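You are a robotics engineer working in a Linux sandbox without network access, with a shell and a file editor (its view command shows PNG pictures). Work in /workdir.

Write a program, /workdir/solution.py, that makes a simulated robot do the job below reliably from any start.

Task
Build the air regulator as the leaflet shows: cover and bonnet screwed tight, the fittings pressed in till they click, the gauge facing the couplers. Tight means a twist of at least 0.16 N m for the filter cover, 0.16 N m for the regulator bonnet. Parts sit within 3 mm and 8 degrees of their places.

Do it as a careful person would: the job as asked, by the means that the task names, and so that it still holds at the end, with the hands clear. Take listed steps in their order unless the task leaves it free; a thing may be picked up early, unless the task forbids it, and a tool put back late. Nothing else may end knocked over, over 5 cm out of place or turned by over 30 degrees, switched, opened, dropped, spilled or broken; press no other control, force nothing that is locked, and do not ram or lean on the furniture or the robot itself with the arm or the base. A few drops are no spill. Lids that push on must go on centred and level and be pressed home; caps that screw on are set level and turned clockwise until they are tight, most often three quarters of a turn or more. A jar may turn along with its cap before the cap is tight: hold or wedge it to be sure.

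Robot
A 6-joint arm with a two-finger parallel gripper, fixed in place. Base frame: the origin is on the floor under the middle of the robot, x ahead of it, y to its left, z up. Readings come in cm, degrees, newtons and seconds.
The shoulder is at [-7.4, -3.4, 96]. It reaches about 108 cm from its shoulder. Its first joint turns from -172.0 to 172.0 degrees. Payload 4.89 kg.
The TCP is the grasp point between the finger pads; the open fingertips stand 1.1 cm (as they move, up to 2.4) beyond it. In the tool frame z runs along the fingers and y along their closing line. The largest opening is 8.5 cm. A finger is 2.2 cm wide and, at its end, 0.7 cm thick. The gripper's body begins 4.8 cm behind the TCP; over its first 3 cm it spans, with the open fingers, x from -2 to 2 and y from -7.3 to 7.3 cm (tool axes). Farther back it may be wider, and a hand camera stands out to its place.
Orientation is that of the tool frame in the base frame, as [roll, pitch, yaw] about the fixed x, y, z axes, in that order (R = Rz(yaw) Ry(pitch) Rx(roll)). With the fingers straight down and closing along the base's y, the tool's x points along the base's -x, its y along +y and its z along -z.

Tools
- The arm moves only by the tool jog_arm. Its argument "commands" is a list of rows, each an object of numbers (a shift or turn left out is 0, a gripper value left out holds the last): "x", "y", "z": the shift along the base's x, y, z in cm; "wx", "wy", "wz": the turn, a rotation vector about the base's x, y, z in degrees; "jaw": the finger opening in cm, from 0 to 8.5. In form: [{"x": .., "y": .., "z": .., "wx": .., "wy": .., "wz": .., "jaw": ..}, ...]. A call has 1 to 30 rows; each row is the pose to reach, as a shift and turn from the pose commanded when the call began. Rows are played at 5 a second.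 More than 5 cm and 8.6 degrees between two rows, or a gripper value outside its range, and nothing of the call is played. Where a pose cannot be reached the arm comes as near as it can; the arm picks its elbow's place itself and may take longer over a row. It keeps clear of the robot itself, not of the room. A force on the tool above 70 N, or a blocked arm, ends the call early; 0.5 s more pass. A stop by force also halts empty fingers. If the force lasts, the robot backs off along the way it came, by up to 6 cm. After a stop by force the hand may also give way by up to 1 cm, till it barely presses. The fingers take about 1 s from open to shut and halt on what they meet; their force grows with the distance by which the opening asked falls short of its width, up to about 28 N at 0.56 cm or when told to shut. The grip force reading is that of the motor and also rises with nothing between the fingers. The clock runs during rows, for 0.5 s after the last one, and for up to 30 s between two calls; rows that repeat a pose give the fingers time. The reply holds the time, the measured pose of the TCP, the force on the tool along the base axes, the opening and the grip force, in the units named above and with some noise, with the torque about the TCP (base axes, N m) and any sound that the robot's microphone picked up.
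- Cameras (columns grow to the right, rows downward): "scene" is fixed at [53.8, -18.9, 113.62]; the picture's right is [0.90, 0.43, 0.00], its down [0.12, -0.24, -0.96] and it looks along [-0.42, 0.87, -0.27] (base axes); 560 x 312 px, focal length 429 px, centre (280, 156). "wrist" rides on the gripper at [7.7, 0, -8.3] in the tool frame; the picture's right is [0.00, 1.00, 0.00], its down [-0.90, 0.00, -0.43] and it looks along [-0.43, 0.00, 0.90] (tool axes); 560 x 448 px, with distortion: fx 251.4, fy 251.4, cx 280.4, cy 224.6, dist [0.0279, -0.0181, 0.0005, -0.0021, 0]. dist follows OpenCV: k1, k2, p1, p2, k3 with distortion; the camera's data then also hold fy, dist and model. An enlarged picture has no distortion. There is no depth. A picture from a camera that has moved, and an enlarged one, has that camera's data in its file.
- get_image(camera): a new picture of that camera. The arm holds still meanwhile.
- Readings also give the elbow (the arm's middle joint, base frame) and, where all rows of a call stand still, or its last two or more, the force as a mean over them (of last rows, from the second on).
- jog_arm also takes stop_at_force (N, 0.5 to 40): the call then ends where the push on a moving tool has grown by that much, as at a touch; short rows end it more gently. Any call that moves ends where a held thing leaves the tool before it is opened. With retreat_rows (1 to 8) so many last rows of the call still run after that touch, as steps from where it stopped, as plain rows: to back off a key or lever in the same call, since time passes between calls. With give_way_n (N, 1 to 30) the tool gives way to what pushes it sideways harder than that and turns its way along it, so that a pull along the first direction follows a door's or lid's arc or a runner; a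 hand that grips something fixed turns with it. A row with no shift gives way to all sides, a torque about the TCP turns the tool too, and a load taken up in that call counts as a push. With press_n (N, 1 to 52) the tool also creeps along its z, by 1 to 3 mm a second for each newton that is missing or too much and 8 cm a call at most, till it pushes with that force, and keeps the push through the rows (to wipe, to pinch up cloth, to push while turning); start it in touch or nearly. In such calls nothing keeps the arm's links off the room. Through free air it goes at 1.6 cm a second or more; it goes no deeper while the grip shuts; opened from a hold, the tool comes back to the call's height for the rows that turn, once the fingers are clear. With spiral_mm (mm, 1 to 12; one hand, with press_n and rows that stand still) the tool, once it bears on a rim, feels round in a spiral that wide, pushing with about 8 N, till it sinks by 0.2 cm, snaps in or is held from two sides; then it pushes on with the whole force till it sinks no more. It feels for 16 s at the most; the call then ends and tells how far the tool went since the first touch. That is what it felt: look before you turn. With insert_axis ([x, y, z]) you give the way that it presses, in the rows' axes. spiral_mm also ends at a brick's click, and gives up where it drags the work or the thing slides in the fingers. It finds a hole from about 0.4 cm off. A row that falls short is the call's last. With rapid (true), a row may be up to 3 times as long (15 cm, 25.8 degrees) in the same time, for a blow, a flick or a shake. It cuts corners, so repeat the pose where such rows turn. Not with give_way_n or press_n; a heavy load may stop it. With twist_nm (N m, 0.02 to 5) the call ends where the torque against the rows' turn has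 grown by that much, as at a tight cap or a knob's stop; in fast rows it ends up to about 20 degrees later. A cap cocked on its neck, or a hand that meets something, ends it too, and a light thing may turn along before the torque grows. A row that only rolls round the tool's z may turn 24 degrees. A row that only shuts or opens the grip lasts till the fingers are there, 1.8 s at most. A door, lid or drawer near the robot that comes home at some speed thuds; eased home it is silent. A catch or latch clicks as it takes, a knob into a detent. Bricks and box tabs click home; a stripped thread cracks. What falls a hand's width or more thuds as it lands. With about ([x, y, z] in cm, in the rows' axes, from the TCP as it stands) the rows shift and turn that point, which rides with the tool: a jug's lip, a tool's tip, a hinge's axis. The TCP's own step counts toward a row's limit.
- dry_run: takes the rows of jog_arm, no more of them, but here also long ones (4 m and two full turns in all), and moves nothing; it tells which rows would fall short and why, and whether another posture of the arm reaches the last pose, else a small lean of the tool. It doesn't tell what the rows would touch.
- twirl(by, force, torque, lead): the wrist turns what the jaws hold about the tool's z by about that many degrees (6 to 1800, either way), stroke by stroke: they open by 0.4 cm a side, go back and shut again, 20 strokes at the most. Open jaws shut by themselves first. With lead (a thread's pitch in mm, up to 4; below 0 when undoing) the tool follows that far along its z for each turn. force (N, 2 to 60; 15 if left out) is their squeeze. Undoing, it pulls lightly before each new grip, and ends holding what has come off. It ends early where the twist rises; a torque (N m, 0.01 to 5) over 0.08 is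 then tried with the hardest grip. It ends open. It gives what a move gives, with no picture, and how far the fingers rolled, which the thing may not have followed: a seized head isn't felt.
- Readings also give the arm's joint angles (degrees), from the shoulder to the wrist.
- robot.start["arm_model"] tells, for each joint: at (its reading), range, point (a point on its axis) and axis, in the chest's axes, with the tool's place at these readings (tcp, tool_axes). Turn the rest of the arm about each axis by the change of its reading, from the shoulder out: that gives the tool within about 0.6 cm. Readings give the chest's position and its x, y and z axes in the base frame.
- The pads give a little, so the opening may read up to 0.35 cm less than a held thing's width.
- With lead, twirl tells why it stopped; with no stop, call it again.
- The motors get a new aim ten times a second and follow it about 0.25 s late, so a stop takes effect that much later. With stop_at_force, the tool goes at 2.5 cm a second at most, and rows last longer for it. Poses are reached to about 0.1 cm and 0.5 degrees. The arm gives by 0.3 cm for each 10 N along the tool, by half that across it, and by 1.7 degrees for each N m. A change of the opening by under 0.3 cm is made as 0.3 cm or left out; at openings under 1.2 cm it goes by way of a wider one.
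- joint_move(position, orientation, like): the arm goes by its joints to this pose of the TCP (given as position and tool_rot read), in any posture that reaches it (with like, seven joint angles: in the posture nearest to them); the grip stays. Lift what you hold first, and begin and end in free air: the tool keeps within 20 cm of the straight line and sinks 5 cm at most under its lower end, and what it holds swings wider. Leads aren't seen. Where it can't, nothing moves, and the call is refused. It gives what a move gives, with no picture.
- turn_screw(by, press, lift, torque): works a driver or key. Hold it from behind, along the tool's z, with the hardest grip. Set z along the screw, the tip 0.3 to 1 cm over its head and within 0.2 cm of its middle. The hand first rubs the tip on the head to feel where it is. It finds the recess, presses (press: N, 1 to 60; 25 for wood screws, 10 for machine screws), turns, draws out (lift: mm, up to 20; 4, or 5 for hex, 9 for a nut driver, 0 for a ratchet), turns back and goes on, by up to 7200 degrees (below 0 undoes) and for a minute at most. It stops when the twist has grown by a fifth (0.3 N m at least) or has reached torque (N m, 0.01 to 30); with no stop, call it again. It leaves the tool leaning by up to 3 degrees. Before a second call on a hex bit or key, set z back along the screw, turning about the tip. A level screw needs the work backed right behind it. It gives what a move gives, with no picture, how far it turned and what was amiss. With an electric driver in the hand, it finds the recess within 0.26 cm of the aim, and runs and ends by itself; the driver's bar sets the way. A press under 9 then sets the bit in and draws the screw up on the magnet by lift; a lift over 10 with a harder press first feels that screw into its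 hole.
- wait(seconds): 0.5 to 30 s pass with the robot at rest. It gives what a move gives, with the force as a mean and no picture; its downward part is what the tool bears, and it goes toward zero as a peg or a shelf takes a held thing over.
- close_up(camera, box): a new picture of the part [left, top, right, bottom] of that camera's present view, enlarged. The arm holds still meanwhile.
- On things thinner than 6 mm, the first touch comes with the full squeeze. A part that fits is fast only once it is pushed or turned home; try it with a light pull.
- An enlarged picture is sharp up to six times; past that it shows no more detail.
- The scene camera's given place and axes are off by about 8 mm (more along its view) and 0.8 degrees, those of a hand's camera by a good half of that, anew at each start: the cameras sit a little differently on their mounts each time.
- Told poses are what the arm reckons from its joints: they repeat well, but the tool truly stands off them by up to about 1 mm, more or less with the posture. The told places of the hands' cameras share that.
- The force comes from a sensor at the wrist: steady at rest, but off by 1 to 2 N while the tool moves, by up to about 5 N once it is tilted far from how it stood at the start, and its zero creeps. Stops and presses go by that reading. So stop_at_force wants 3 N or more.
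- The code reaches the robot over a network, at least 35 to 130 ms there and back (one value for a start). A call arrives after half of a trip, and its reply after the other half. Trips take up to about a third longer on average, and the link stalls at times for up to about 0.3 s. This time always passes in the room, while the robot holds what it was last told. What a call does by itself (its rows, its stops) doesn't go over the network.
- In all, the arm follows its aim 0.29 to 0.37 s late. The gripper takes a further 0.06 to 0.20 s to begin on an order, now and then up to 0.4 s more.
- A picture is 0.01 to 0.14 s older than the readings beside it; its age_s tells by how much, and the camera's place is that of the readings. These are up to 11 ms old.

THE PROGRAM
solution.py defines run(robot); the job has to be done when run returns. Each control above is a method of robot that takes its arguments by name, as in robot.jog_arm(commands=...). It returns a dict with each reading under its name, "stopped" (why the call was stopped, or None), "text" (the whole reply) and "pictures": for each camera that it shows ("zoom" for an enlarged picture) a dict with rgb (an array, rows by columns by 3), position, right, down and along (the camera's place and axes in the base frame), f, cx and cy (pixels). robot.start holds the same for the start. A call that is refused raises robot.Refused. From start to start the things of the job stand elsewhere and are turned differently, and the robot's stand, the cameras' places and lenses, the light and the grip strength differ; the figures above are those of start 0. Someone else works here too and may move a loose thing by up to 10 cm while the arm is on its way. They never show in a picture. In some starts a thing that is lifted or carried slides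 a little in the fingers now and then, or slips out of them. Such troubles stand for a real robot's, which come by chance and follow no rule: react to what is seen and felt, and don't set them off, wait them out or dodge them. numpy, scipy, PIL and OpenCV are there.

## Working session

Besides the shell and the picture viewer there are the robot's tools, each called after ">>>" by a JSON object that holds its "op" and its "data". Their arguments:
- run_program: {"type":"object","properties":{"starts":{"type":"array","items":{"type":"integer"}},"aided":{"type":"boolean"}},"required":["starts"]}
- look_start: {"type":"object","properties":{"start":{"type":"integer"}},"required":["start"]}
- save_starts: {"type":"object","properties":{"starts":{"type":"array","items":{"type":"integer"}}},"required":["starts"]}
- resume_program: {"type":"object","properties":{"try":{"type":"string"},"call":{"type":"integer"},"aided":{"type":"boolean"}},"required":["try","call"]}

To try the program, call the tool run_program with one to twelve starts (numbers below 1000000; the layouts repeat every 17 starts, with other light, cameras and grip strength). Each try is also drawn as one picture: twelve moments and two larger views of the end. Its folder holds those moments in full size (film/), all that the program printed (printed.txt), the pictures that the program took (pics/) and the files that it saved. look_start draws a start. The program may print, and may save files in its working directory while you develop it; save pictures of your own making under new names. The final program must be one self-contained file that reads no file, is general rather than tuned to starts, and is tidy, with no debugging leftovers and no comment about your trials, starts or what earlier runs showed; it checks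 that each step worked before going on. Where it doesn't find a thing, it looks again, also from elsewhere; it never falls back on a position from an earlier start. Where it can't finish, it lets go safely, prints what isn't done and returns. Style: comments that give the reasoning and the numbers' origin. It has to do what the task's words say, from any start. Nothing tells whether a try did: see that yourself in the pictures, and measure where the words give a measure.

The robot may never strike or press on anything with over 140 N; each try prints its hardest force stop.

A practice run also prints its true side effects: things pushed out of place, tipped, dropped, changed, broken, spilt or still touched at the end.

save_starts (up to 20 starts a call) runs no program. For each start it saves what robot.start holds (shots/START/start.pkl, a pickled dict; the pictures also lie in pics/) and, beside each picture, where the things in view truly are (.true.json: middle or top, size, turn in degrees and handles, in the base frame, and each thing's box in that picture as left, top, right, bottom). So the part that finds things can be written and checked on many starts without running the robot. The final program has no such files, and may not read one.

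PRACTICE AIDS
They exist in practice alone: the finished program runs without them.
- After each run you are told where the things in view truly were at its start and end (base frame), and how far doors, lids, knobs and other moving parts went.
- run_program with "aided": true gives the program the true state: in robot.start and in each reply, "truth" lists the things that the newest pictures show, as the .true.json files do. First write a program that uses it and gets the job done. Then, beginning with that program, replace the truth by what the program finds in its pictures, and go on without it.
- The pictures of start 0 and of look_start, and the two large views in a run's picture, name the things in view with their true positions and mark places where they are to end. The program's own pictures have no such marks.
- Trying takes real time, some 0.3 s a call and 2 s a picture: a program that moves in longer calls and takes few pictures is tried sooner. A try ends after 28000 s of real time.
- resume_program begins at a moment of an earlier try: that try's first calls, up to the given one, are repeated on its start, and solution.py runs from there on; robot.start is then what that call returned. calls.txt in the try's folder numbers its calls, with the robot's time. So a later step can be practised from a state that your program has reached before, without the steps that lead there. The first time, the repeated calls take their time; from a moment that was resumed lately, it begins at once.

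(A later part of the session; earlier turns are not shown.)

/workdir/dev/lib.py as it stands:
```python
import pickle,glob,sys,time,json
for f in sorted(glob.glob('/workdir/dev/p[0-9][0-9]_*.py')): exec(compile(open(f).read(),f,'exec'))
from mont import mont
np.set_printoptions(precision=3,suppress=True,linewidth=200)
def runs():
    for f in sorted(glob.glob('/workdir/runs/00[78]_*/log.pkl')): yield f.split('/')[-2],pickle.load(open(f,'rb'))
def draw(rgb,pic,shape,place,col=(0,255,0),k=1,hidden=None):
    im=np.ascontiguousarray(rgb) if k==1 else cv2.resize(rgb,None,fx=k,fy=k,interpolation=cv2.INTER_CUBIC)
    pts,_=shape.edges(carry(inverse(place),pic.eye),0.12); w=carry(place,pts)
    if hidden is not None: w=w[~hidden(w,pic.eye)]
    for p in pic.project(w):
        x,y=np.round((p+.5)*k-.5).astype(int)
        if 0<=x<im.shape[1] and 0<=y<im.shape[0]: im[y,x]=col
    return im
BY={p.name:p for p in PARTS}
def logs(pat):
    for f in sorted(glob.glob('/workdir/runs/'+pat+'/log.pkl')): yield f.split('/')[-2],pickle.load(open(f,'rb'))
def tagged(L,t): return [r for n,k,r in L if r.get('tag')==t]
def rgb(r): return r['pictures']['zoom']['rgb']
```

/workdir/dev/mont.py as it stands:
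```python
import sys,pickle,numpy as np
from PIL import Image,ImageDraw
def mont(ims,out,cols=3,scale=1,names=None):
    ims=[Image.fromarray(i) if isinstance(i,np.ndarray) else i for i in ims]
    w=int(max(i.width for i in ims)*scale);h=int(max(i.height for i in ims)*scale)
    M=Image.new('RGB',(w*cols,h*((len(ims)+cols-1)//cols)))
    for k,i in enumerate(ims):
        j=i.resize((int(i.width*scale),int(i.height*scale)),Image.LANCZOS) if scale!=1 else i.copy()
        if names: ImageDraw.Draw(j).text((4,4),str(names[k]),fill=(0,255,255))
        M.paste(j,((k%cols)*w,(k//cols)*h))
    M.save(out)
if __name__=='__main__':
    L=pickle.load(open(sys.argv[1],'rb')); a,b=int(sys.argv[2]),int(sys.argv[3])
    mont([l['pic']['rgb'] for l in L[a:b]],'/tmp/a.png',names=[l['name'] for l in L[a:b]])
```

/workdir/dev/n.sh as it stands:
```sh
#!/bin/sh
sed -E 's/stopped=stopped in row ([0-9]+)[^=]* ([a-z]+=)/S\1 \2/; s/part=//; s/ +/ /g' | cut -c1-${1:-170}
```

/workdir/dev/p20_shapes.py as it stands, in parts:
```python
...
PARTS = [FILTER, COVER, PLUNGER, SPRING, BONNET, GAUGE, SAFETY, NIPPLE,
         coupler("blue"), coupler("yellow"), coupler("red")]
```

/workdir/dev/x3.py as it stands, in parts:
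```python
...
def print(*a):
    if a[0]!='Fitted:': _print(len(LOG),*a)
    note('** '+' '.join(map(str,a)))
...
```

>>> {"op": "run_program", "data": {"starts": [32,33,35,36,37,39,40,41], "aided": true}}

```text
start 32: the program ran to its end; ended at 1074 s after 474 calls; force stops 0; side effects: none; picture: runs/025_start32/film.png
truly, at the start (base frame, cm): filter element middle [48.0, 83.1, 76.0], turned -54.0 degrees; valve plunger middle [61.7, 53.2, 76.5], turned 146.0 degrees; coil spring middle [72.3, 56.4, 75.5], turned -2.0 degrees; hose nipple middle [8.6, 79.7, 74.9], turned -93.0 degrees; red coupler middle [35.5, 87.5, 75.1], turned 16.0 degrees; yellow coupler middle [37.0, 51.2, 75.1], turned 55.0 degrees; blue coupler middle [60.7, 62.0, 75.1], turned -15.0 degrees; safety valve middle [40.8, 79.5, 74.9], turned 81.0 degrees; pressure gauge middle [54.5, 68.7, 75.1], turned -135.0 degrees; filter cover middle [3.8, 82.3, 76.1], turned -104.0 degrees; regulator bonnet middle [71.9, 45.9, 75.9], turned 137.0 degrees; wooden stand middle [54.1, 50.6, 75.1], turned -45.0 degrees
truly, at the end (base frame, cm): hose nipple middle [31.7, 71.5, 77.9], turned -55.0 degrees; red coupler middle [34.5, 68.5, 78.0], turned 173.0 degrees; yellow coupler middle [37.4, 65.5, 78.0], turned -161.0 degrees; blue coupler middle [40.2, 62.6, 78.0], turned -161.0 degrees; safety valve middle [43.0, 59.6, 78.3], turned 3.0 degrees; pressure gauge middle [46.1, 63.9, 78.9], turned -45.0 degrees; filter cover middle [36.4, 74.1, 79.5], turned -17.0 degrees; regulator bonnet middle [41.3, 69.0, 80.0], turned -32.0 degrees; wooden stand middle [54.2, 50.5, 75.1], turned -45.0 degrees; regulator block middle [39.6, 67.7, 75.9], turned -46.0 degrees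; leaflet middle [71.1, 84.5, 87.3], turned -51.0 degrees
32 Trouble: the filter element is no longer where it was
38 Trouble: the filter element is no longer where it was
44 Trouble: the filter element is no longer where it was
287 Trouble: the safety valve is not in its port
474 The regulator is built.
cpu 145 calls 474

start 33: the program ran to its end; ended at 767 s after 323 calls; force stops 0; side effects: none; picture: runs/025_start33/film.png
truly, at the start (base frame, cm): filter element middle [45.7, 69.0, 76.0], turned 144.0 degrees; valve plunger middle [20.1, 50.4, 76.5], turned 146.0 degrees; coil spring middle [32.1, 75.1, 75.5], turned -93.0 degrees; hose nipple middle [17.3, 96.7, 74.9], turned -91.0 degrees; red coupler middle [7.2, 71.7, 75.1], turned 17.0 degrees; yellow coupler middle [27.7, 83.7, 75.1], turned -17.0 degrees; blue coupler middle [61.9, 60.7, 75.1], turned -57.0 degrees; safety valve middle [45.2, 58.3, 74.9], turned 167.0 degrees; pressure gauge middle [47.4, 36.3, 75.1], turned -39.0 degrees; filter cover middle [16.8, 61.4, 76.1], turned -74.0 degrees; regulator bonnet middle [51.9, 63.3, 75.9], turned -127.0 degrees; regulator block middle [25.5, 67.9, 75.9], turned -45.0 degrees; wooden stand middle [8.1, 82.4, 75.1], turned -45.0 degrees
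truly, at the end (base frame, cm): hose nipple middle [17.3, 71.7, 77.9], turned 149.0 degrees; red coupler middle [20.0, 68.7, 78.0], turned -142.0 degrees; yellow coupler middle [22.8, 65.7, 78.0], turned -165.0 degrees; blue coupler middle [25.5, 62.6, 78.0], turned -151.0 degrees; safety valve middle [28.3, 59.6, 78.3], turned -50.0 degrees; pressure gauge middle [31.5, 63.8, 78.9], turned -48.0 degrees; filter cover middle [22.0, 74.2, 79.5], turned 150.0 degrees; regulator bonnet middle [26.8, 69.0, 80.0], turned -115.0 degrees; regulator block middle [25.1, 67.8, 75.9], turned -48.0 degrees; wooden stand middle [40.0, 50.6, 75.1], turned -45.0 degrees; leaflet middle [49.4, 92.1, 87.3], turned -43.0 degrees; wooden stand middle [8.1, 82.4, 75.1], turned -45.0 degrees
323 The regulator is built.
cpu 85 calls 323

start 35: the program ran to its end; ended at 894 s after 391 calls; force stops 0; side effects: none; picture: runs/025_start35/film.png
truly, at the start (base frame, cm): filter element middle [44.8, 53.5, 76.0], turned 35.0 degrees; valve plunger middle [79.0, 7.5, 76.5], turned 119.0 degrees; coil spring middle [51.8, 4.2, 75.5], turned -79.0 degrees; hose nipple middle [64.3, 58.7, 74.9], turned -84.0 degrees; red coupler middle [74.1, 44.8, 75.1], turned 137.0 degrees; yellow coupler middle [71.1, 28.3, 75.1], turned -60.0 degrees; blue coupler middle [69.8, -4.6, 75.1], turned -92.0 degrees; safety valve middle [48.1, 10.9, 74.9], turned 153.0 degrees; pressure gauge middle [76.4, 17.3, 75.1], turned 111.0 degrees; filter cover middle [75.4, 36.5, 76.1], turned -116.0 degrees; regulator bonnet middle [45.7, -3.2, 75.9], turned 130.0 degrees; wooden stand middle [59.0, 2.5, 75.1], turned -90.0 degrees; regulator block middle [61.0, 25.0, 75.9],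 turned -90.0 degrees
truly, at the end (base frame, cm): hose nipple middle [57.8, 33.3, 77.9], turned 96.0 degrees; red coupler middle [57.8, 29.2, 78.0], turned 178.0 degrees; yellow coupler middle [57.9, 25.1, 78.0], turned 171.0 degrees; blue coupler middle [57.9, 21.0, 78.0], turned 154.0 degrees; safety valve middle [57.9, 16.9, 78.3], turned -66.0 degrees; pressure gauge middle [63.1, 17.9, 78.9], turned -90.0 degrees; filter cover middle [63.0, 31.9, 79.5], turned 122.0 degrees; regulator bonnet middle [63.1, 24.9, 80.0], turned -118.0 degrees; wooden stand middle [59.0, 2.5, 75.1], turned -90.0 degrees; regulator block middle [61.0, 25.1, 75.9], turned -90.0 degrees; leaflet middle [96.0, 21.0, 87.3], turned -95.0 degrees; wooden stand middle [59.0, 47.5, 75.1], turned -90.0 degrees
201 Trouble: the safety valve slipped out of the fingers
217 Trouble: the safety valve slipped out of the fingers
391 The regulator is built.
cpu 113 calls 391

start 36: the program ran to its end; ended at 843 s after 341 calls; force stops 0; side effects: none; picture: runs/025_start36/film.png
truly, at the start (base frame, cm): filter element middle [64.9, 12.1, 76.0], turned -52.0 degrees; valve plunger middle [63.1, -14.3, 76.5], turned -80.0 degrees; coil spring middle [62.5, -5.3, 75.5], turned -115.0 degrees; hose nipple middle [71.9, 9.9, 74.9], turned 118.0 degrees; red coupler middle [55.1, 47.7, 75.1], turned -72.0 degrees; yellow coupler middle [42.2, 21.5, 75.1], turned 73.0 degrees; blue coupler middle [70.2, -0.5, 75.1], turned 86.0 degrees; safety valve middle [46.9, -1.8, 74.9], turned 44.0 degrees; pressure gauge middle [54.8, -27.3, 75.1], turned -88.0 degrees; filter cover middle [34.4, 32.3, 76.1], turned 146.0 degrees; regulator bonnet middle [72.3, -28.7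, 75.9], turned -157.0 degrees; wooden stand middle [54.0, -12.5, 75.1], turned -90.0 degrees; regulator block middle [56.0, 10.0, 75.9], turned -90.0 degrees; leaflet middle [88.6, -1.4, 87.3], turned -92.0 degrees
truly, at the end (base frame, cm): hose nipple middle [52.9, 18.2, 77.9], turned -112.0 degrees; red coupler middle [52.8, 14.1, 78.0], turned 130.0 degrees; yellow coupler middle [52.8, 10.0, 78.0], turned 156.0 degrees; blue coupler middle [52.7, 5.9, 78.0], turned 148.0 degrees; safety valve middle [52.7, 1.8, 78.3], turned -108.0 degrees; pressure gauge middle [57.9, 2.8, 78.9], turned -91.0 degrees; filter cover middle [58.1, 16.8, 79.5], turned -105.0 degrees; regulator bonnet middle [58.0, 9.8, 80.0], turned -154.0 degrees; wooden stand middle [54.0, -12.5, 75.1], turned -90.0 degrees; regulator block middle [55.9, 10.0, 75.9], turned -91.0 degrees; leaflet middle [88.6, -1.4, 87.3], turned -92.0 degrees; wooden stand middle [54.0, 32.5, 75.1], turned -90.0 degrees
341 The regulator is built.
cpu 98 calls 341

start 37: the program ran to its end; ended at 861 s after 362 calls; force stops 0; side effects: none; picture: runs/025_start37/film.png
truly, at the start (base frame, cm): filter element middle [28.1, 97.2, 76.0], turned -69.0 degrees; valve plunger middle [36.6, 45.0, 76.5], turned -98.0 degrees; coil spring middle [37.8, 77.4, 75.5], turned 7.0 degrees; hose nipple middle [10.7, 66.1, 74.9], turned 21.0 degrees; red coupler middle [20.3, 89.1, 75.1], turned -117.0 degrees; yellow coupler middle [42.7, 63.6, 75.1], turned -116.0 degrees; blue coupler middle [49.6, 66.1, 75.1], turned 88.0 degrees; safety valve middle [66.5, 50.5, 74.9], turned -24.0 degrees; pressure gauge middle [53.6, 48.1, 75.1], turned 90.0 degrees; filter cover middle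 [29.5, 78.7, 76.1], turned 49.0 degrees; regulator bonnet middle [47.2, 56.3, 75.9], turned -20.0 degrees; wooden stand middle [11.7, 78.8, 75.1], turned -45.0 degrees; regulator block middle [29.0, 64.3, 75.9], turned -45.0 degrees
truly, at the end (base frame, cm): hose nipple middle [21.0, 68.0, 77.9], turned 143.0 degrees; red coupler middle [23.8, 65.0, 78.0], turned 129.0 degrees; yellow coupler middle [26.6, 62.0, 78.0], turned -167.0 degrees; blue coupler middle [29.4, 59.0, 78.0], turned -151.0 degrees; safety valve middle [32.3, 56.1, 78.3], turned -42.0 degrees; pressure gauge middle [35.3, 60.4, 78.9], turned -47.0 degrees; filter cover middle [25.7, 70.5, 79.5], turned 0.0 degrees; regulator bonnet middle [30.5, 65.4, 80.0], turned -77.0 degrees; wooden stand middle [43.5, 47.0, 75.1], turned -45.0 degrees; regulator block middle [28.9, 64.2, 75.9], turned -47.0 degrees; leaflet middle [55.1, 81.1, 87.3], turned -45.0 degrees; wooden stand middle [11.7, 78.8, 75.1], turned -45.0 degrees
362 The regulator is built.
cpu 102 calls 362

start 39: the program ran to its end; ended at 842 s after 356 calls; force stops 0; side effects: none; picture: runs/025_start39/film.png
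truly, at the start (base frame, cm): filter element middle [37.8, 42.7, 76.0], turned 30.0 degrees; valve plunger middle [40.1, 64.9, 76.5], turned 163.0 degrees; coil spring middle [60.8, 25.7, 75.5], turned -32.0 degrees; hose nipple middle [40.1, 84.2, 75.0], turned -38.0 degrees; red coupler middle [8.2, 72.5, 75.1], turned 89.0 degrees; yellow coupler middle [27.5, 48.3, 75.1], turned -101.0 degrees; blue coupler middle [59.0, 44.2, 75.1], turned -35.0 degrees; safety valve middle [42.6, 35.4, 74.9], turned -173.0 degrees; pressure gauge middle [57.9, 53.1, 75.1], turned -140.0 degrees; filter cover middle [32.0, 75.3, 76.1], turned 50.0 degrees; regulator bonnet middle [50.0, 63.9, 75.9], turned 141.0 degrees; cylinder liner middle [86.3, 12.0, 76.5], turned -45.0 degrees; wooden stand middle [54.1, 36.4, 75.1], turned -45.0 degrees; valve plate middle [95.5, 6.4, 74.5], turned -48.0 degrees
truly, at the end (base frame, cm): hose nipple middle [31.6, 57.4, 77.9], turned -66.0 degrees; red coupler middle [34.5, 54.5, 78.0], turned 164.0 degrees; yellow coupler middle [37.4, 51.6, 78.0], turned -169.0 degrees; blue coupler middle [40.3, 48.6, 78.0], turned -155.0 degrees; safety valve middle [43.2, 45.7, 78.3], turned -53.0 degrees; pressure gauge middle [46.2, 50.1, 78.9], turned -45.0 degrees; filter cover middle [36.3, 60.0, 79.5], turned 128.0 degrees; regulator bonnet middle [41.3, 55.1, 80.0], turned -48.0 degrees; wooden stand middle [54.1, 36.4, 75.1], turned -45.0 degrees; regulator block middle [39.6, 53.7, 75.9], turned -45.0 degrees; leaflet middle [58.2, 82.0, 87.3], turned -52.0 degrees; wooden stand middle [22.3, 68.2, 75.1], turned -45.0 degrees
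133 Trouble: the fingers missed the regulator bonnet
356 The regulator is built.
cpu 102 calls 356

start 40: the program ran to its end; ended at 830 s after 337 calls; force stops 0; side effects: none; picture: runs/025_start40/film.png
truly, at the start (base frame, cm): filter element middle [35.5, 72.8, 76.0], turned -152.0 degrees; valve plunger middle [25.6, 54.9, 76.5], turned -56.0 degrees; coil spring middle [39.3, 67.6, 75.5], turned 95.0 degrees; hose nipple middle [24.3, 78.9, 74.9], turned 15.0 degrees; red coupler middle [26.3, 62.5, 75.1], turned -45.0 degrees; yellow coupler middle [13.3, 54.0, 75.1], turned 73.0 degrees; blue coupler middle [66.8, 46.6, 75.1], turned 106.0 degrees; safety valve middle [58.3, 53.8, 74.9], turned 139.0 degrees; pressure gauge middle [66.2, 27.3, 75.1], turned 144.0 degrees; filter cover middle [20.4, 48.9, 76.1], turned -49.0 degrees; regulator bonnet middle [49.4, 25.7, 75.9], turned 80.0 degrees; cylinder liner middle [86.3, 12.0, 76.5], turned -45.0 degrees; wooden stand middle [54.1, 36.4, 75.1], turned -45.0 degrees
truly, at the end (base frame, cm): hose nipple middle [31.7, 57.6, 77.9], turned 131.0 degrees; red coupler middle [34.5, 54.6, 78.0], turned 175.0 degrees; yellow coupler middle [37.3, 51.6, 78.0], turned -161.0 degrees; blue coupler middle [40.1, 48.6, 78.0], turned -172.0 degrees; safety valve middle [43.0, 45.7, 78.3], turned -47.0 degrees; pressure gauge middle [46.0, 49.9, 78.9], turned -47.0 degrees; filter cover middle [36.4, 60.1, 79.5], turned -178.0 degrees; regulator bonnet middle [41.2, 55.0, 80.0], turned -51.0 degrees; wooden stand middle [54.1, 36.4, 75.1], turned -45.0 degrees; regulator block middle [39.6, 53.7, 75.9], turned -47.0 degrees; leaflet middle [64.5, 76.6, 87.3], turned -43.0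 degrees; wooden stand middle [21.3, 70.8, 75.1], turned -50.0 degrees
337 The regulator is built.
cpu 94 calls 337

start 41: the program ran to its end; ended at 895 s after 392 calls; force stops 0; side effects: none; picture: runs/025_start41/film.png
truly, at the start (base frame, cm): filter element middle [75.8, 27.8, 76.0], turned -136.0 degrees; valve plunger middle [46.4, 36.3, 76.5], turned -175.0 degrees; coil spring middle [64.1, 25.1, 75.5], turned 5.0 degrees; hose nipple middle [69.0, 34.0, 74.9], turned -162.0 degrees; red coupler middle [75.7, 47.9, 75.1], turned -163.0 degrees; yellow coupler middle [64.5, 40.1, 75.1], turned -117.0 degrees; blue coupler middle [69.2, 16.4, 75.1], turned -5.0 degrees; safety valve middle [44.0, 19.8, 74.9], turned 144.0 degrees; pressure gauge middle [64.4, 5.7, 75.1], turned -123.0 degrees; filter cover middle [73.5, 41.1, 76.1], turned -42.0 degrees; regulator bonnet middle [74.1, 8.9, 75.9], turned 7.0 degrees; wooden stand middle [54.0, 2.5, 75.1], turned -90.0 degrees; regulator block middle [56.0, 25.0, 75.9], turned -90.0 degrees; leaflet middle [91.5, 22.7, 87.3], turned -93.0 degrees
truly, at the end (base frame, cm): hose nipple middle [52.9, 33.2, 77.9], turned 63.0 degrees; red coupler middle [52.9, 29.1, 78.0], turned 139.0 degrees; yellow coupler middle [52.9, 25.0, 78.0], turned 158.0 degrees; blue coupler middle [52.9, 20.9, 78.0], turned 151.0 degrees; safety valve middle [52.9, 16.8, 78.3], turned -98.0 degrees; pressure gauge middle [58.1, 17.8, 78.9], turned -91.0 degrees; filter cover middle [58.1, 31.8, 79.5], turned 82.0 degrees; regulator bonnet middle [58.1, 24.8, 80.0], turned -57.0 degrees; regulator block middle [56.0, 25.0, 75.9], turned -90.0 degrees; wooden stand middle [54.0, 2.5, 75.1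], turned -90.0 degrees; leaflet middle [91.5, 22.7, 87.3], turned -93.0 degrees; wooden stand middle [54.0, 47.5, 75.1], turned -90.0 degrees
117 Trouble: the fingers missed the coil spring
392 The regulator is built.
cpu 122 calls 392
```

```bash
cd /workdir; dev/n.sh 175 < runs/025_start32/notes.txt | sed -E 's/place=@[^T]*//' | head -16; dev/n.sh 175 < runs/025_start32/notes.txt | sed -n '/plan safety/,/Fitted: safety/p' | sed -E 's/place=@[^T]*//' | head -40; cat > dev/e19.py <<'E'
import pickle,sys,numpy as np
for run in sys.argv[1:]:
    d=pickle.load(open('/workdir/runs/%s/log2.pkl'%run,'rb')); last={}
    for i,(n,k,r) in enumerate(d['log']):
        for t in r.get('truth') or []:
            if t['name'] in('wooden stand','leaflet'):
                key=[k for k in last if k[0]==t['name'] and np.hypot(*(np.array(last[k][0][:2])-t['centre'][:2]))<12]
                key=key[0] if key else (t['name'],len(last))
                if key in last and last[key][:2]!=(t['centre'],t['yaw']): print(run,key,last[key],'->',t['centre'],t['yaw'],i+1)
                last[key]=(t['centre'],t['yaw'],i+1)
E
python dev/e19.py $(cd runs; ls -d 02[45]_*)
```

```text
 30 58 plan filter element picks=561 score=3.30 lean=-15 bite=2.43 
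 32 65 hover filter element score=0.48 distance=0.10 angle=0.00 TRUE [48.0, 83.1, 76.0] yaw -54.0 tilt 0 err [-0.18, 0.17, 0.06]
 32 65 ** Trouble: the filter element is no longer where it was 
 36 70 plan filter element picks=558 score=3.30 lean=-15 bite=2.43 
 38 76 hover filter element score=0.44 distance=0.09 angle=0.00 TRUE [48.0, 83.1, 76.0] yaw -54.0 tilt 0 err [-0.18, 0.16, 0.06]
 38 76 ** Trouble: the filter element is no longer where it was 
 42 81 plan filter element picks=561 score=3.30 lean=-15 bite=2.43 
 44 88 hover filter element score=0.42 distance=0.11 angle=0.00 TRUE [48.0, 83.1, 76.0] yaw -54.0 tilt 0 err [-0.16, 0.18, 0.06]
 44 88 ** Trouble: the filter element is no longer where it was 
 48 93 plan filter element picks=558 score=3.30 lean=-15 bite=2.43 
 50 99 hover filter element score=0.85 distance=0.11 angle=0.00 TRUE [48.0, 83.1, 76.0] yaw -54.0 tilt 0 err [-0.19, 0.12, 0.06]
 53 104 closed gap=2.36 width=2.40 force=[0.0, -1.2, 0.9]
 56 107 block q=0.55 found=True shift=[-0.1, 0.02, 0.0] turn=0.06
 57 107 grip filter element q=0.91 n=117 TRUE [36.4, 74.2, 82.9] yaw -53.0 tilt 0
 57 107 slid tip=[-0.01, 0.0, 0.01] angle=0.00
 59 112 lowered filter element stopped= height=0.15 force=[-0.4, -0.6, 0.3]
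245 628 plan safety valve picks=46 score=-inf lean=None bite=None 
245 628 detour score=2.78 width=1.60 lean=30
247 639 hover safety valve score=0.82 distance=0.04 angle=0.38 TRUE [40.8, 79.5, 74.9] yaw 81.0 tilt 94 err [-0.18, 0.14, 0.0
250 645 closed gap=1.56 width=1.60 force=[-1.3, -0.7, 2.0]
260 664 plan safety valve picks=178 score=2.69 lean=-20 bite=1.85 
262 669 hover safety valve score=0.74 distance=0.13 angle=0.11 TRUE [14.2, 68.2, 74.9] yaw 107.0 tilt 94 err [-0.15, 0.12, 0.0
265 675 closed gap=1.56 width=1.60 force=[-0.3, -0.1, 0.3]
268 680 block q=0.97 found=True shift=[-0.1, -0.11, 0.0] turn=0.38
269 680 grip safety valve q=0.93 n=112 TRUE [43.1, 59.5, 84.0] yaw -45.0 tilt 0
269 680 slid tip=[-0.02, 0.0, 0.02] angle=0.00
271 686 lowered safety valve S17 height=-0.52 force=[0.0, -3.1, 3.7]
272 687 firmer stopped= height=-0.69 force=[-1.3, -4.7, 9.3]
279 699 block q=0.72 found=True shift=[0.12, 0.1, 0.0] turn=0.39
279 699 measure safety valve q=0.05 score=0.18 off=[-0.13, -0.46, -0.79] tilt=1.22 yaw=-100.25 TRUE [47.7, 57.5, 74.9] yaw 162.0 tilt 94
283 704 block q=0.72 found=True shift=[0.05, 0.02, 0.0] turn=0.04
283 704 measure safety valve q=0.09 score=0.14 off=[0.38, -0.31, -1.21] tilt=1.16 yaw=-100.24 TRUE [47.7, 57.5, 74.9] yaw 162.0 tilt 94
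287 711 block q=0.74 found=True shift=[-0.05, 0.03, 0.0] turn=0.01
287 711 measure safety valve q=0.11 score=0.16 off=[0.07, 0.06, -0.7] tilt=1.00 yaw=-100.25 TRUE [47.7, 57.5, 74.9] yaw 162.0 tilt 94
287 711 ** Trouble: the safety valve is not in its port 
295 723 plan safety valve picks=0 score=-inf lean=None bite=None 
295 723 detour score=-inf width=None lean=None
295 723 shove move=[-2.39, -1.81, 0.0] tool=@[47.97, 58.33, 77.93] z[0.0, 0.0, -1.0]
298 742 shoved force=[1.0, 1.2, 6.7] stopped=None tool=@[45.68, 56.49, 78.25] z[0.0, 0.01, -1.0]
303 749 plan safety valve picks=16 score=-inf lean=None bite=None 
303 749 detour score=2.78 width=5.80 lean=15
305 757 hover safety valve score=0.81 distance=0.13 angle=0.47 TRUE [45.8, 55.5, 74.9] yaw 159.0 tilt 94 err [-0.01, 0.08, 
308 763 closed gap=5.80 width=5.80 force=[-0.5, -1.0, 1.8]
318 779 plan safety valve picks=171 score=2.69 lean=-20 bite=1.85 
320 783 hover safety valve score=0.89 distance=0.09 angle=0.64 TRUE [28.7, 57.3, 74.9] yaw 172.0 tilt 94 err [-0.07, 0.1, 0
323 789 closed gap=1.60 width=1.60 force=[0.0, -1.1, 1.1]
326 796 block q=0.88 found=True shift=[0.59, 0.12, 0.0] turn=4.45
327 796 grip safety valve q=0.91 n=115 TRUE [43.2, 59.6, 84.0] yaw -4.0 tilt 1
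327 796 slid tip=[-0.02, -0.0, 0.01] angle=0.00
329 797 block q=0.90 found=True shift=[-0.1, -0.01, 0.0] turn=0.52
330 797 grip safety valve q=0.93 n=115 TRUE [43.0, 59.6, 84.1] yaw 1.0 tilt 1
330 797 slid tip=[-0.0, 0.0, 0.0] angle=0.00
332 803 lowered safety valve S17 height=-0.55 force=[-0.2, -3.4, 3.9]
333 804 firmer stopped= height=-0.70 force=[-1.2, -3.9, 10.5]
340 815 block q=0.59 found=True shift=[-0.49, -0.16, 0.0] turn=3.85
340 815 measure safety valve q=0.63 score=0.73 off=[-0.0, 0.02, -0.29] tilt=1.58 yaw=-89.75 TRUE [43.1, 59.5, 79.4] yaw 3.0 tilt 2
025_start32 ('wooden stand', 1) ([54.1, 50.6, 75.1], -45.0, 273) -> [54.2, 50.5, 75.1] -45.0 274
```

```bash
cd /workdir/dev; cat > e20.py <<'E'
from lib import *
import re
rows=[]
for f in sorted(glob.glob('/workdir/runs/02[0245]_*/notes.txt')):
    cur=None
    for l in open(f):
        m=re.search(r'(lowered|firmer|spiral) (part=(.*?) stopped)?.*height=(\S+) force=(\[.*?\])',l)
        if m:
            if m[1]=='lowered': cur=[m[3],f.split('/')[-2][:3]+f.split('/')[-2][-2:]]
            cur.append('%s%s %s F%.0f'%(m[1][0],'S' if 'stopped in' in l else '',m[4],eval(m[5])[2]))
        m=re.search(r'measure part=(.*) q=.*TRUE (\[.*?\]).*tilt (\d+)',l)
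        if m and cur:
            p=BY[cur[0]]
            if p.kind=='fitting': rows.append((p.name,cur[1],' '.join(cur[2:]),'-> %.1f t%s'%(eval(m[2])[2]-76.8-p.length/2,m[3])))
            cur=None
import collections
for name in [p.name for p in PARTS[5:]]:
    print(name); print('  '+'\n  '.join(' | '.join(' '.join(r[1:]) for r in [r for r in rows if r[0]==name][i:i+3]) for i in range(0,sum(r[0]==name for r in rows),3)))
E
python e20.py
```

```text
pressure gauge
  02026 lS 0.07 F-3 fS 0.06 F-2 sS -1.21 F-2 -> -1.2 t0 | 02027 l -0.99 F2 -> -1.2 t0 | 02028 lS 0.05 F1 fS 0.05 F2 sS -1.16 F3 -> -1.2 t0
  02029 l -0.88 F1 -> -1.2 t0 | 02230 lS -0.25 F3 f -0.96 F4 -> -1.2 t0 | 02231 l -0.92 F-2 -> -1.2 t0
  02430 l -0.95 F4 -> -1.2 t0 | 02433 l -0.97 F-1 -> -1.2 t0 | 02434 l -0.86 F-0 -> -1.2 t0
  02435 l -0.89 F1 -> -1.2 t0 | 02436 l -0.92 F-1 -> -1.2 t0 | 02437 l -0.92 F1 -> -1.2 t0
  02438 lS -0.10 F-1 f -0.92 F0 -> -1.2 t0 | 02532 lS -0.18 F2 fS -0.18 F2 sS -1.37 F2 -> -1.2 t0 | 02533 l -0.91 F-1 -> -1.2 t0
  02535 lS -0.10 F2 f -0.96 F2 -> -1.2 t0 | 02536 l -0.95 F-1 -> -1.2 t0 | 02537 l -0.89 F1 -> -1.2 t0
  02539 l -0.98 F-3 -> -1.2 t0 | 02540 l -0.93 F-1 -> -1.2 t0 | 02541 l -0.95 F0 -> -1.2 t0
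safety valve
  02026 lS -0.20 F-0 f -0.86 F2 -> -0.7 t1 | 02027 lS -0.40 F3 f -0.80 F6 -> -0.8 t0 | 02028 lS -0.35 F2 f -0.77 F5 -> -0.8 t2
  02029 lS -0.07 F1 f -0.81 F8 -> -0.8 t2 | 02230 lS -0.29 F6 f -0.80 F13 -> -0.8 t0 | 02231 lS -0.39 F-2 f -0.84 F1 -> -0.8 t0
  02430 lS -0.31 F7 f -0.75 F13 -> -0.8 t0 | 02433 lS -0.30 F-1 f -0.81 F3 -> -0.8 t0 | 02434 lS -0.32 F-1 f -0.87 F4 -> -0.8 t0
  02435 lS -0.20 F3 f -0.77 F9 -> -0.8 t0 | 02436 lS -0.28 F0 f -0.80 F5 -> -0.8 t0 | 02437 lS -0.39 F2 f -0.82 F7 -> -0.8 t1
  02438 lS -0.02 F-0 f -0.67 F6 f -0.80 F11 -> -0.9 t1 | 02532 lS -0.52 F4 f -0.69 F9 -> -4.8 t94 | 02532 lS -0.55 F4 f -0.70 F10 -> -0.3 t2
  02533 lS -0.26 F-2 f -0.79 F4 -> -0.8 t0 | 02535 lS -0.20 F3 f -0.77 F9 -> -0.8 t1 | 02536 lS -0.25 F-0 f -0.76 F5 -> -0.8 t1
  02537 lS -0.40 F2 f -0.81 F6 -> -0.8 t1 | 02539 lS -0.41 F-0 f -0.84 F3 -> -0.8 t0 | 02540 lS -0.42 F2 f -0.84 F7 -> -0.8 t1
  02541 lS -0.34 F-1 f -0.79 F4 -> -0.8 t0
hose nipple
  02026 lS -0.32 F-4 f -0.91 F-3 -> -1.3 t0 | 02027 lS -0.28 F0 f -0.90 F1 -> -1.3 t0 | 02028 lS -0.04 F-0 fS -0.06 F0 sS -1.37 F2 -> -1.3 t0
  02029 l -0.83 F-0 -> -1.3 t0 | 02230 l -0.83 F5 -> -1.3 t0 | 02231 l -0.94 F-2 -> -1.3 t0
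  02430 l -0.85 F-4 -> -1.3 t0 | 02433 l -0.86 F2 -> -1.3 t0 | 02434 l -1.00 F1 -> -1.3 t0
  02435 l -0.91 F-1 -> -1.3 t0 | 02436 l -0.96 F-0 -> -1.3 t0 | 02438 l -0.95 F-1 -> -1.3 t0
  02532 l -0.89 F2 -> -1.3 t0 | 02533 l -0.88 F2 -> -1.3 t0 | 02535 l -0.92 F-1 -> -1.3 t0
  02536 l -0.91 F0 -> -1.3 t0 | 02537 l -0.98 F-1 -> -1.3 t0 | 02539 lS -0.29 F3 f -0.90 F4 -> -1.3 t0
  02540 l -0.96 F-3 -> -1.3 t0 | 02541 lS -0.19 F-0 f -0.96 F-0 -> -1.3 t0
blue coupler
  02026 lS -0.01 F-4 f -0.89 F-2 -> -1.3 t0 | 02027 lS -0.20 F-1 f -0.96 F-1 -> -1.3 t0 | 02028 lS -0.15 F-0 fS -0.15 F1 sS -1.55 F1 -> -1.4 t0
  02029 l -0.88 F-1 -> -1.3 t0 | 02231 lS -0.27 F-2 f -0.96 F-1 -> -1.3 t0 | 02430 lS -0.19 F-2 f -0.86 F-2 -> -1.3 t0
  02433 lS -0.23 F0 f -0.91 F1 -> -1.3 t0 | 02434 l -0.84 F1 -> -1.3 t0 | 02435 l -0.97 F-0 -> -1.3 t0
  02436 l -0.90 F-1 -> -1.3 t0 | 02438 l -0.86 F-0 -> -1.3 t0 | 02532 lS -0.19 F-0 f -0.98 F-0 -> -1.3 t0
  02533 l -0.98 F1 -> -1.3 t0 | 02535 lS -0.16 F-0 f -1.00 F0 -> -1.3 t0 | 02536 l -0.85 F-0 -> -1.3 t0
  02537 l -0.88 F-2 -> -1.3 t0 | 02539 lS -0.21 F5 f -0.90 F5 -> -1.3 t0 | 02540 l -0.83 F-0 -> -1.3 t0
  02541 l -0.98 F-0 -> -1.3 t0
yellow coupler
  02026 lS -0.22 F-5 f -0.96 F-5 -> -1.3 t0 | 02028 lS -0.12 F0 f -0.89 F1 -> -1.3 t0 | 02029 lS -0.21 F-1 f -0.94 F1 -> -1.3 t0
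  02231 l -1.00 F-1 -> -1.3 t0 | 02430 l -0.91 F-2 -> -1.3 t0 | 02434 l -0.91 F1 -> -1.3 t0
  02435 lS -0.18 F-1 f -0.92 F-1 -> -1.3 t0 | 02436 l -0.87 F-1 -> -1.3 t0 | 02438 lS -0.26 F-0 f -0.90 F0 -> -1.3 t0
  02532 lS -0.16 F-0 f -0.96 F0 -> -1.3 t0 | 02533 l -1.02 F1 -> -1.3 t0 | 02535 l -0.82 F-0 -> -1.3 t0
  02536 l -0.85 F-2 -> -1.3 t0 | 02537 l -0.93 F-2 -> -1.3 t0 | 02539 lS -0.25 F5 f -0.90 F5 -> -1.3 t0
  02540 l -0.97 F-0 -> -1.3 t0 | 02541 lS -0.21 F0 f -0.87 F1 -> -1.3 t0
red coupler
  02026 l -0.92 F-3 -> -1.3 t0 | 02028 lS -0.03 F0 fS -0.03 F1 sS -1.41 F0 -> -1.4 t0 | 02029 lS -0.03 F-0 fS -0.03 F0 sS -1.44 F0 -> -1.4 t0
  02231 l -0.85 F0 -> -1.3 t0 | 02430 l -0.93 F-3 -> -1.3 t0 | 02434 l -0.93 F1 -> -1.3 t0
  02435 lS -0.24 F-1 f -0.91 F-0 -> -1.3 t0 | 02438 lS -0.27 F-0 f -0.89 F1 -> -1.3 t0 | 02532 lS -0.07 F-0 f -0.93 F-0 -> -1.3 t0
  02533 l -0.97 F1 -> -1.3 t0 | 02535 l -0.90 F-0 -> -1.3 t0 | 02536 l -0.95 F-1 -> -1.3 t0
  02537 lS -0.29 F-2 f -0.97 F-1 -> -1.3 t0 | 02539 lS -0.30 F4 f -0.87 F4 -> -1.3 t0 | 02540 l -0.94 F-1 -> -1.3 t0
  02541 lS -0.17 F0 f -0.98 F2 -> -1.3 t0
```

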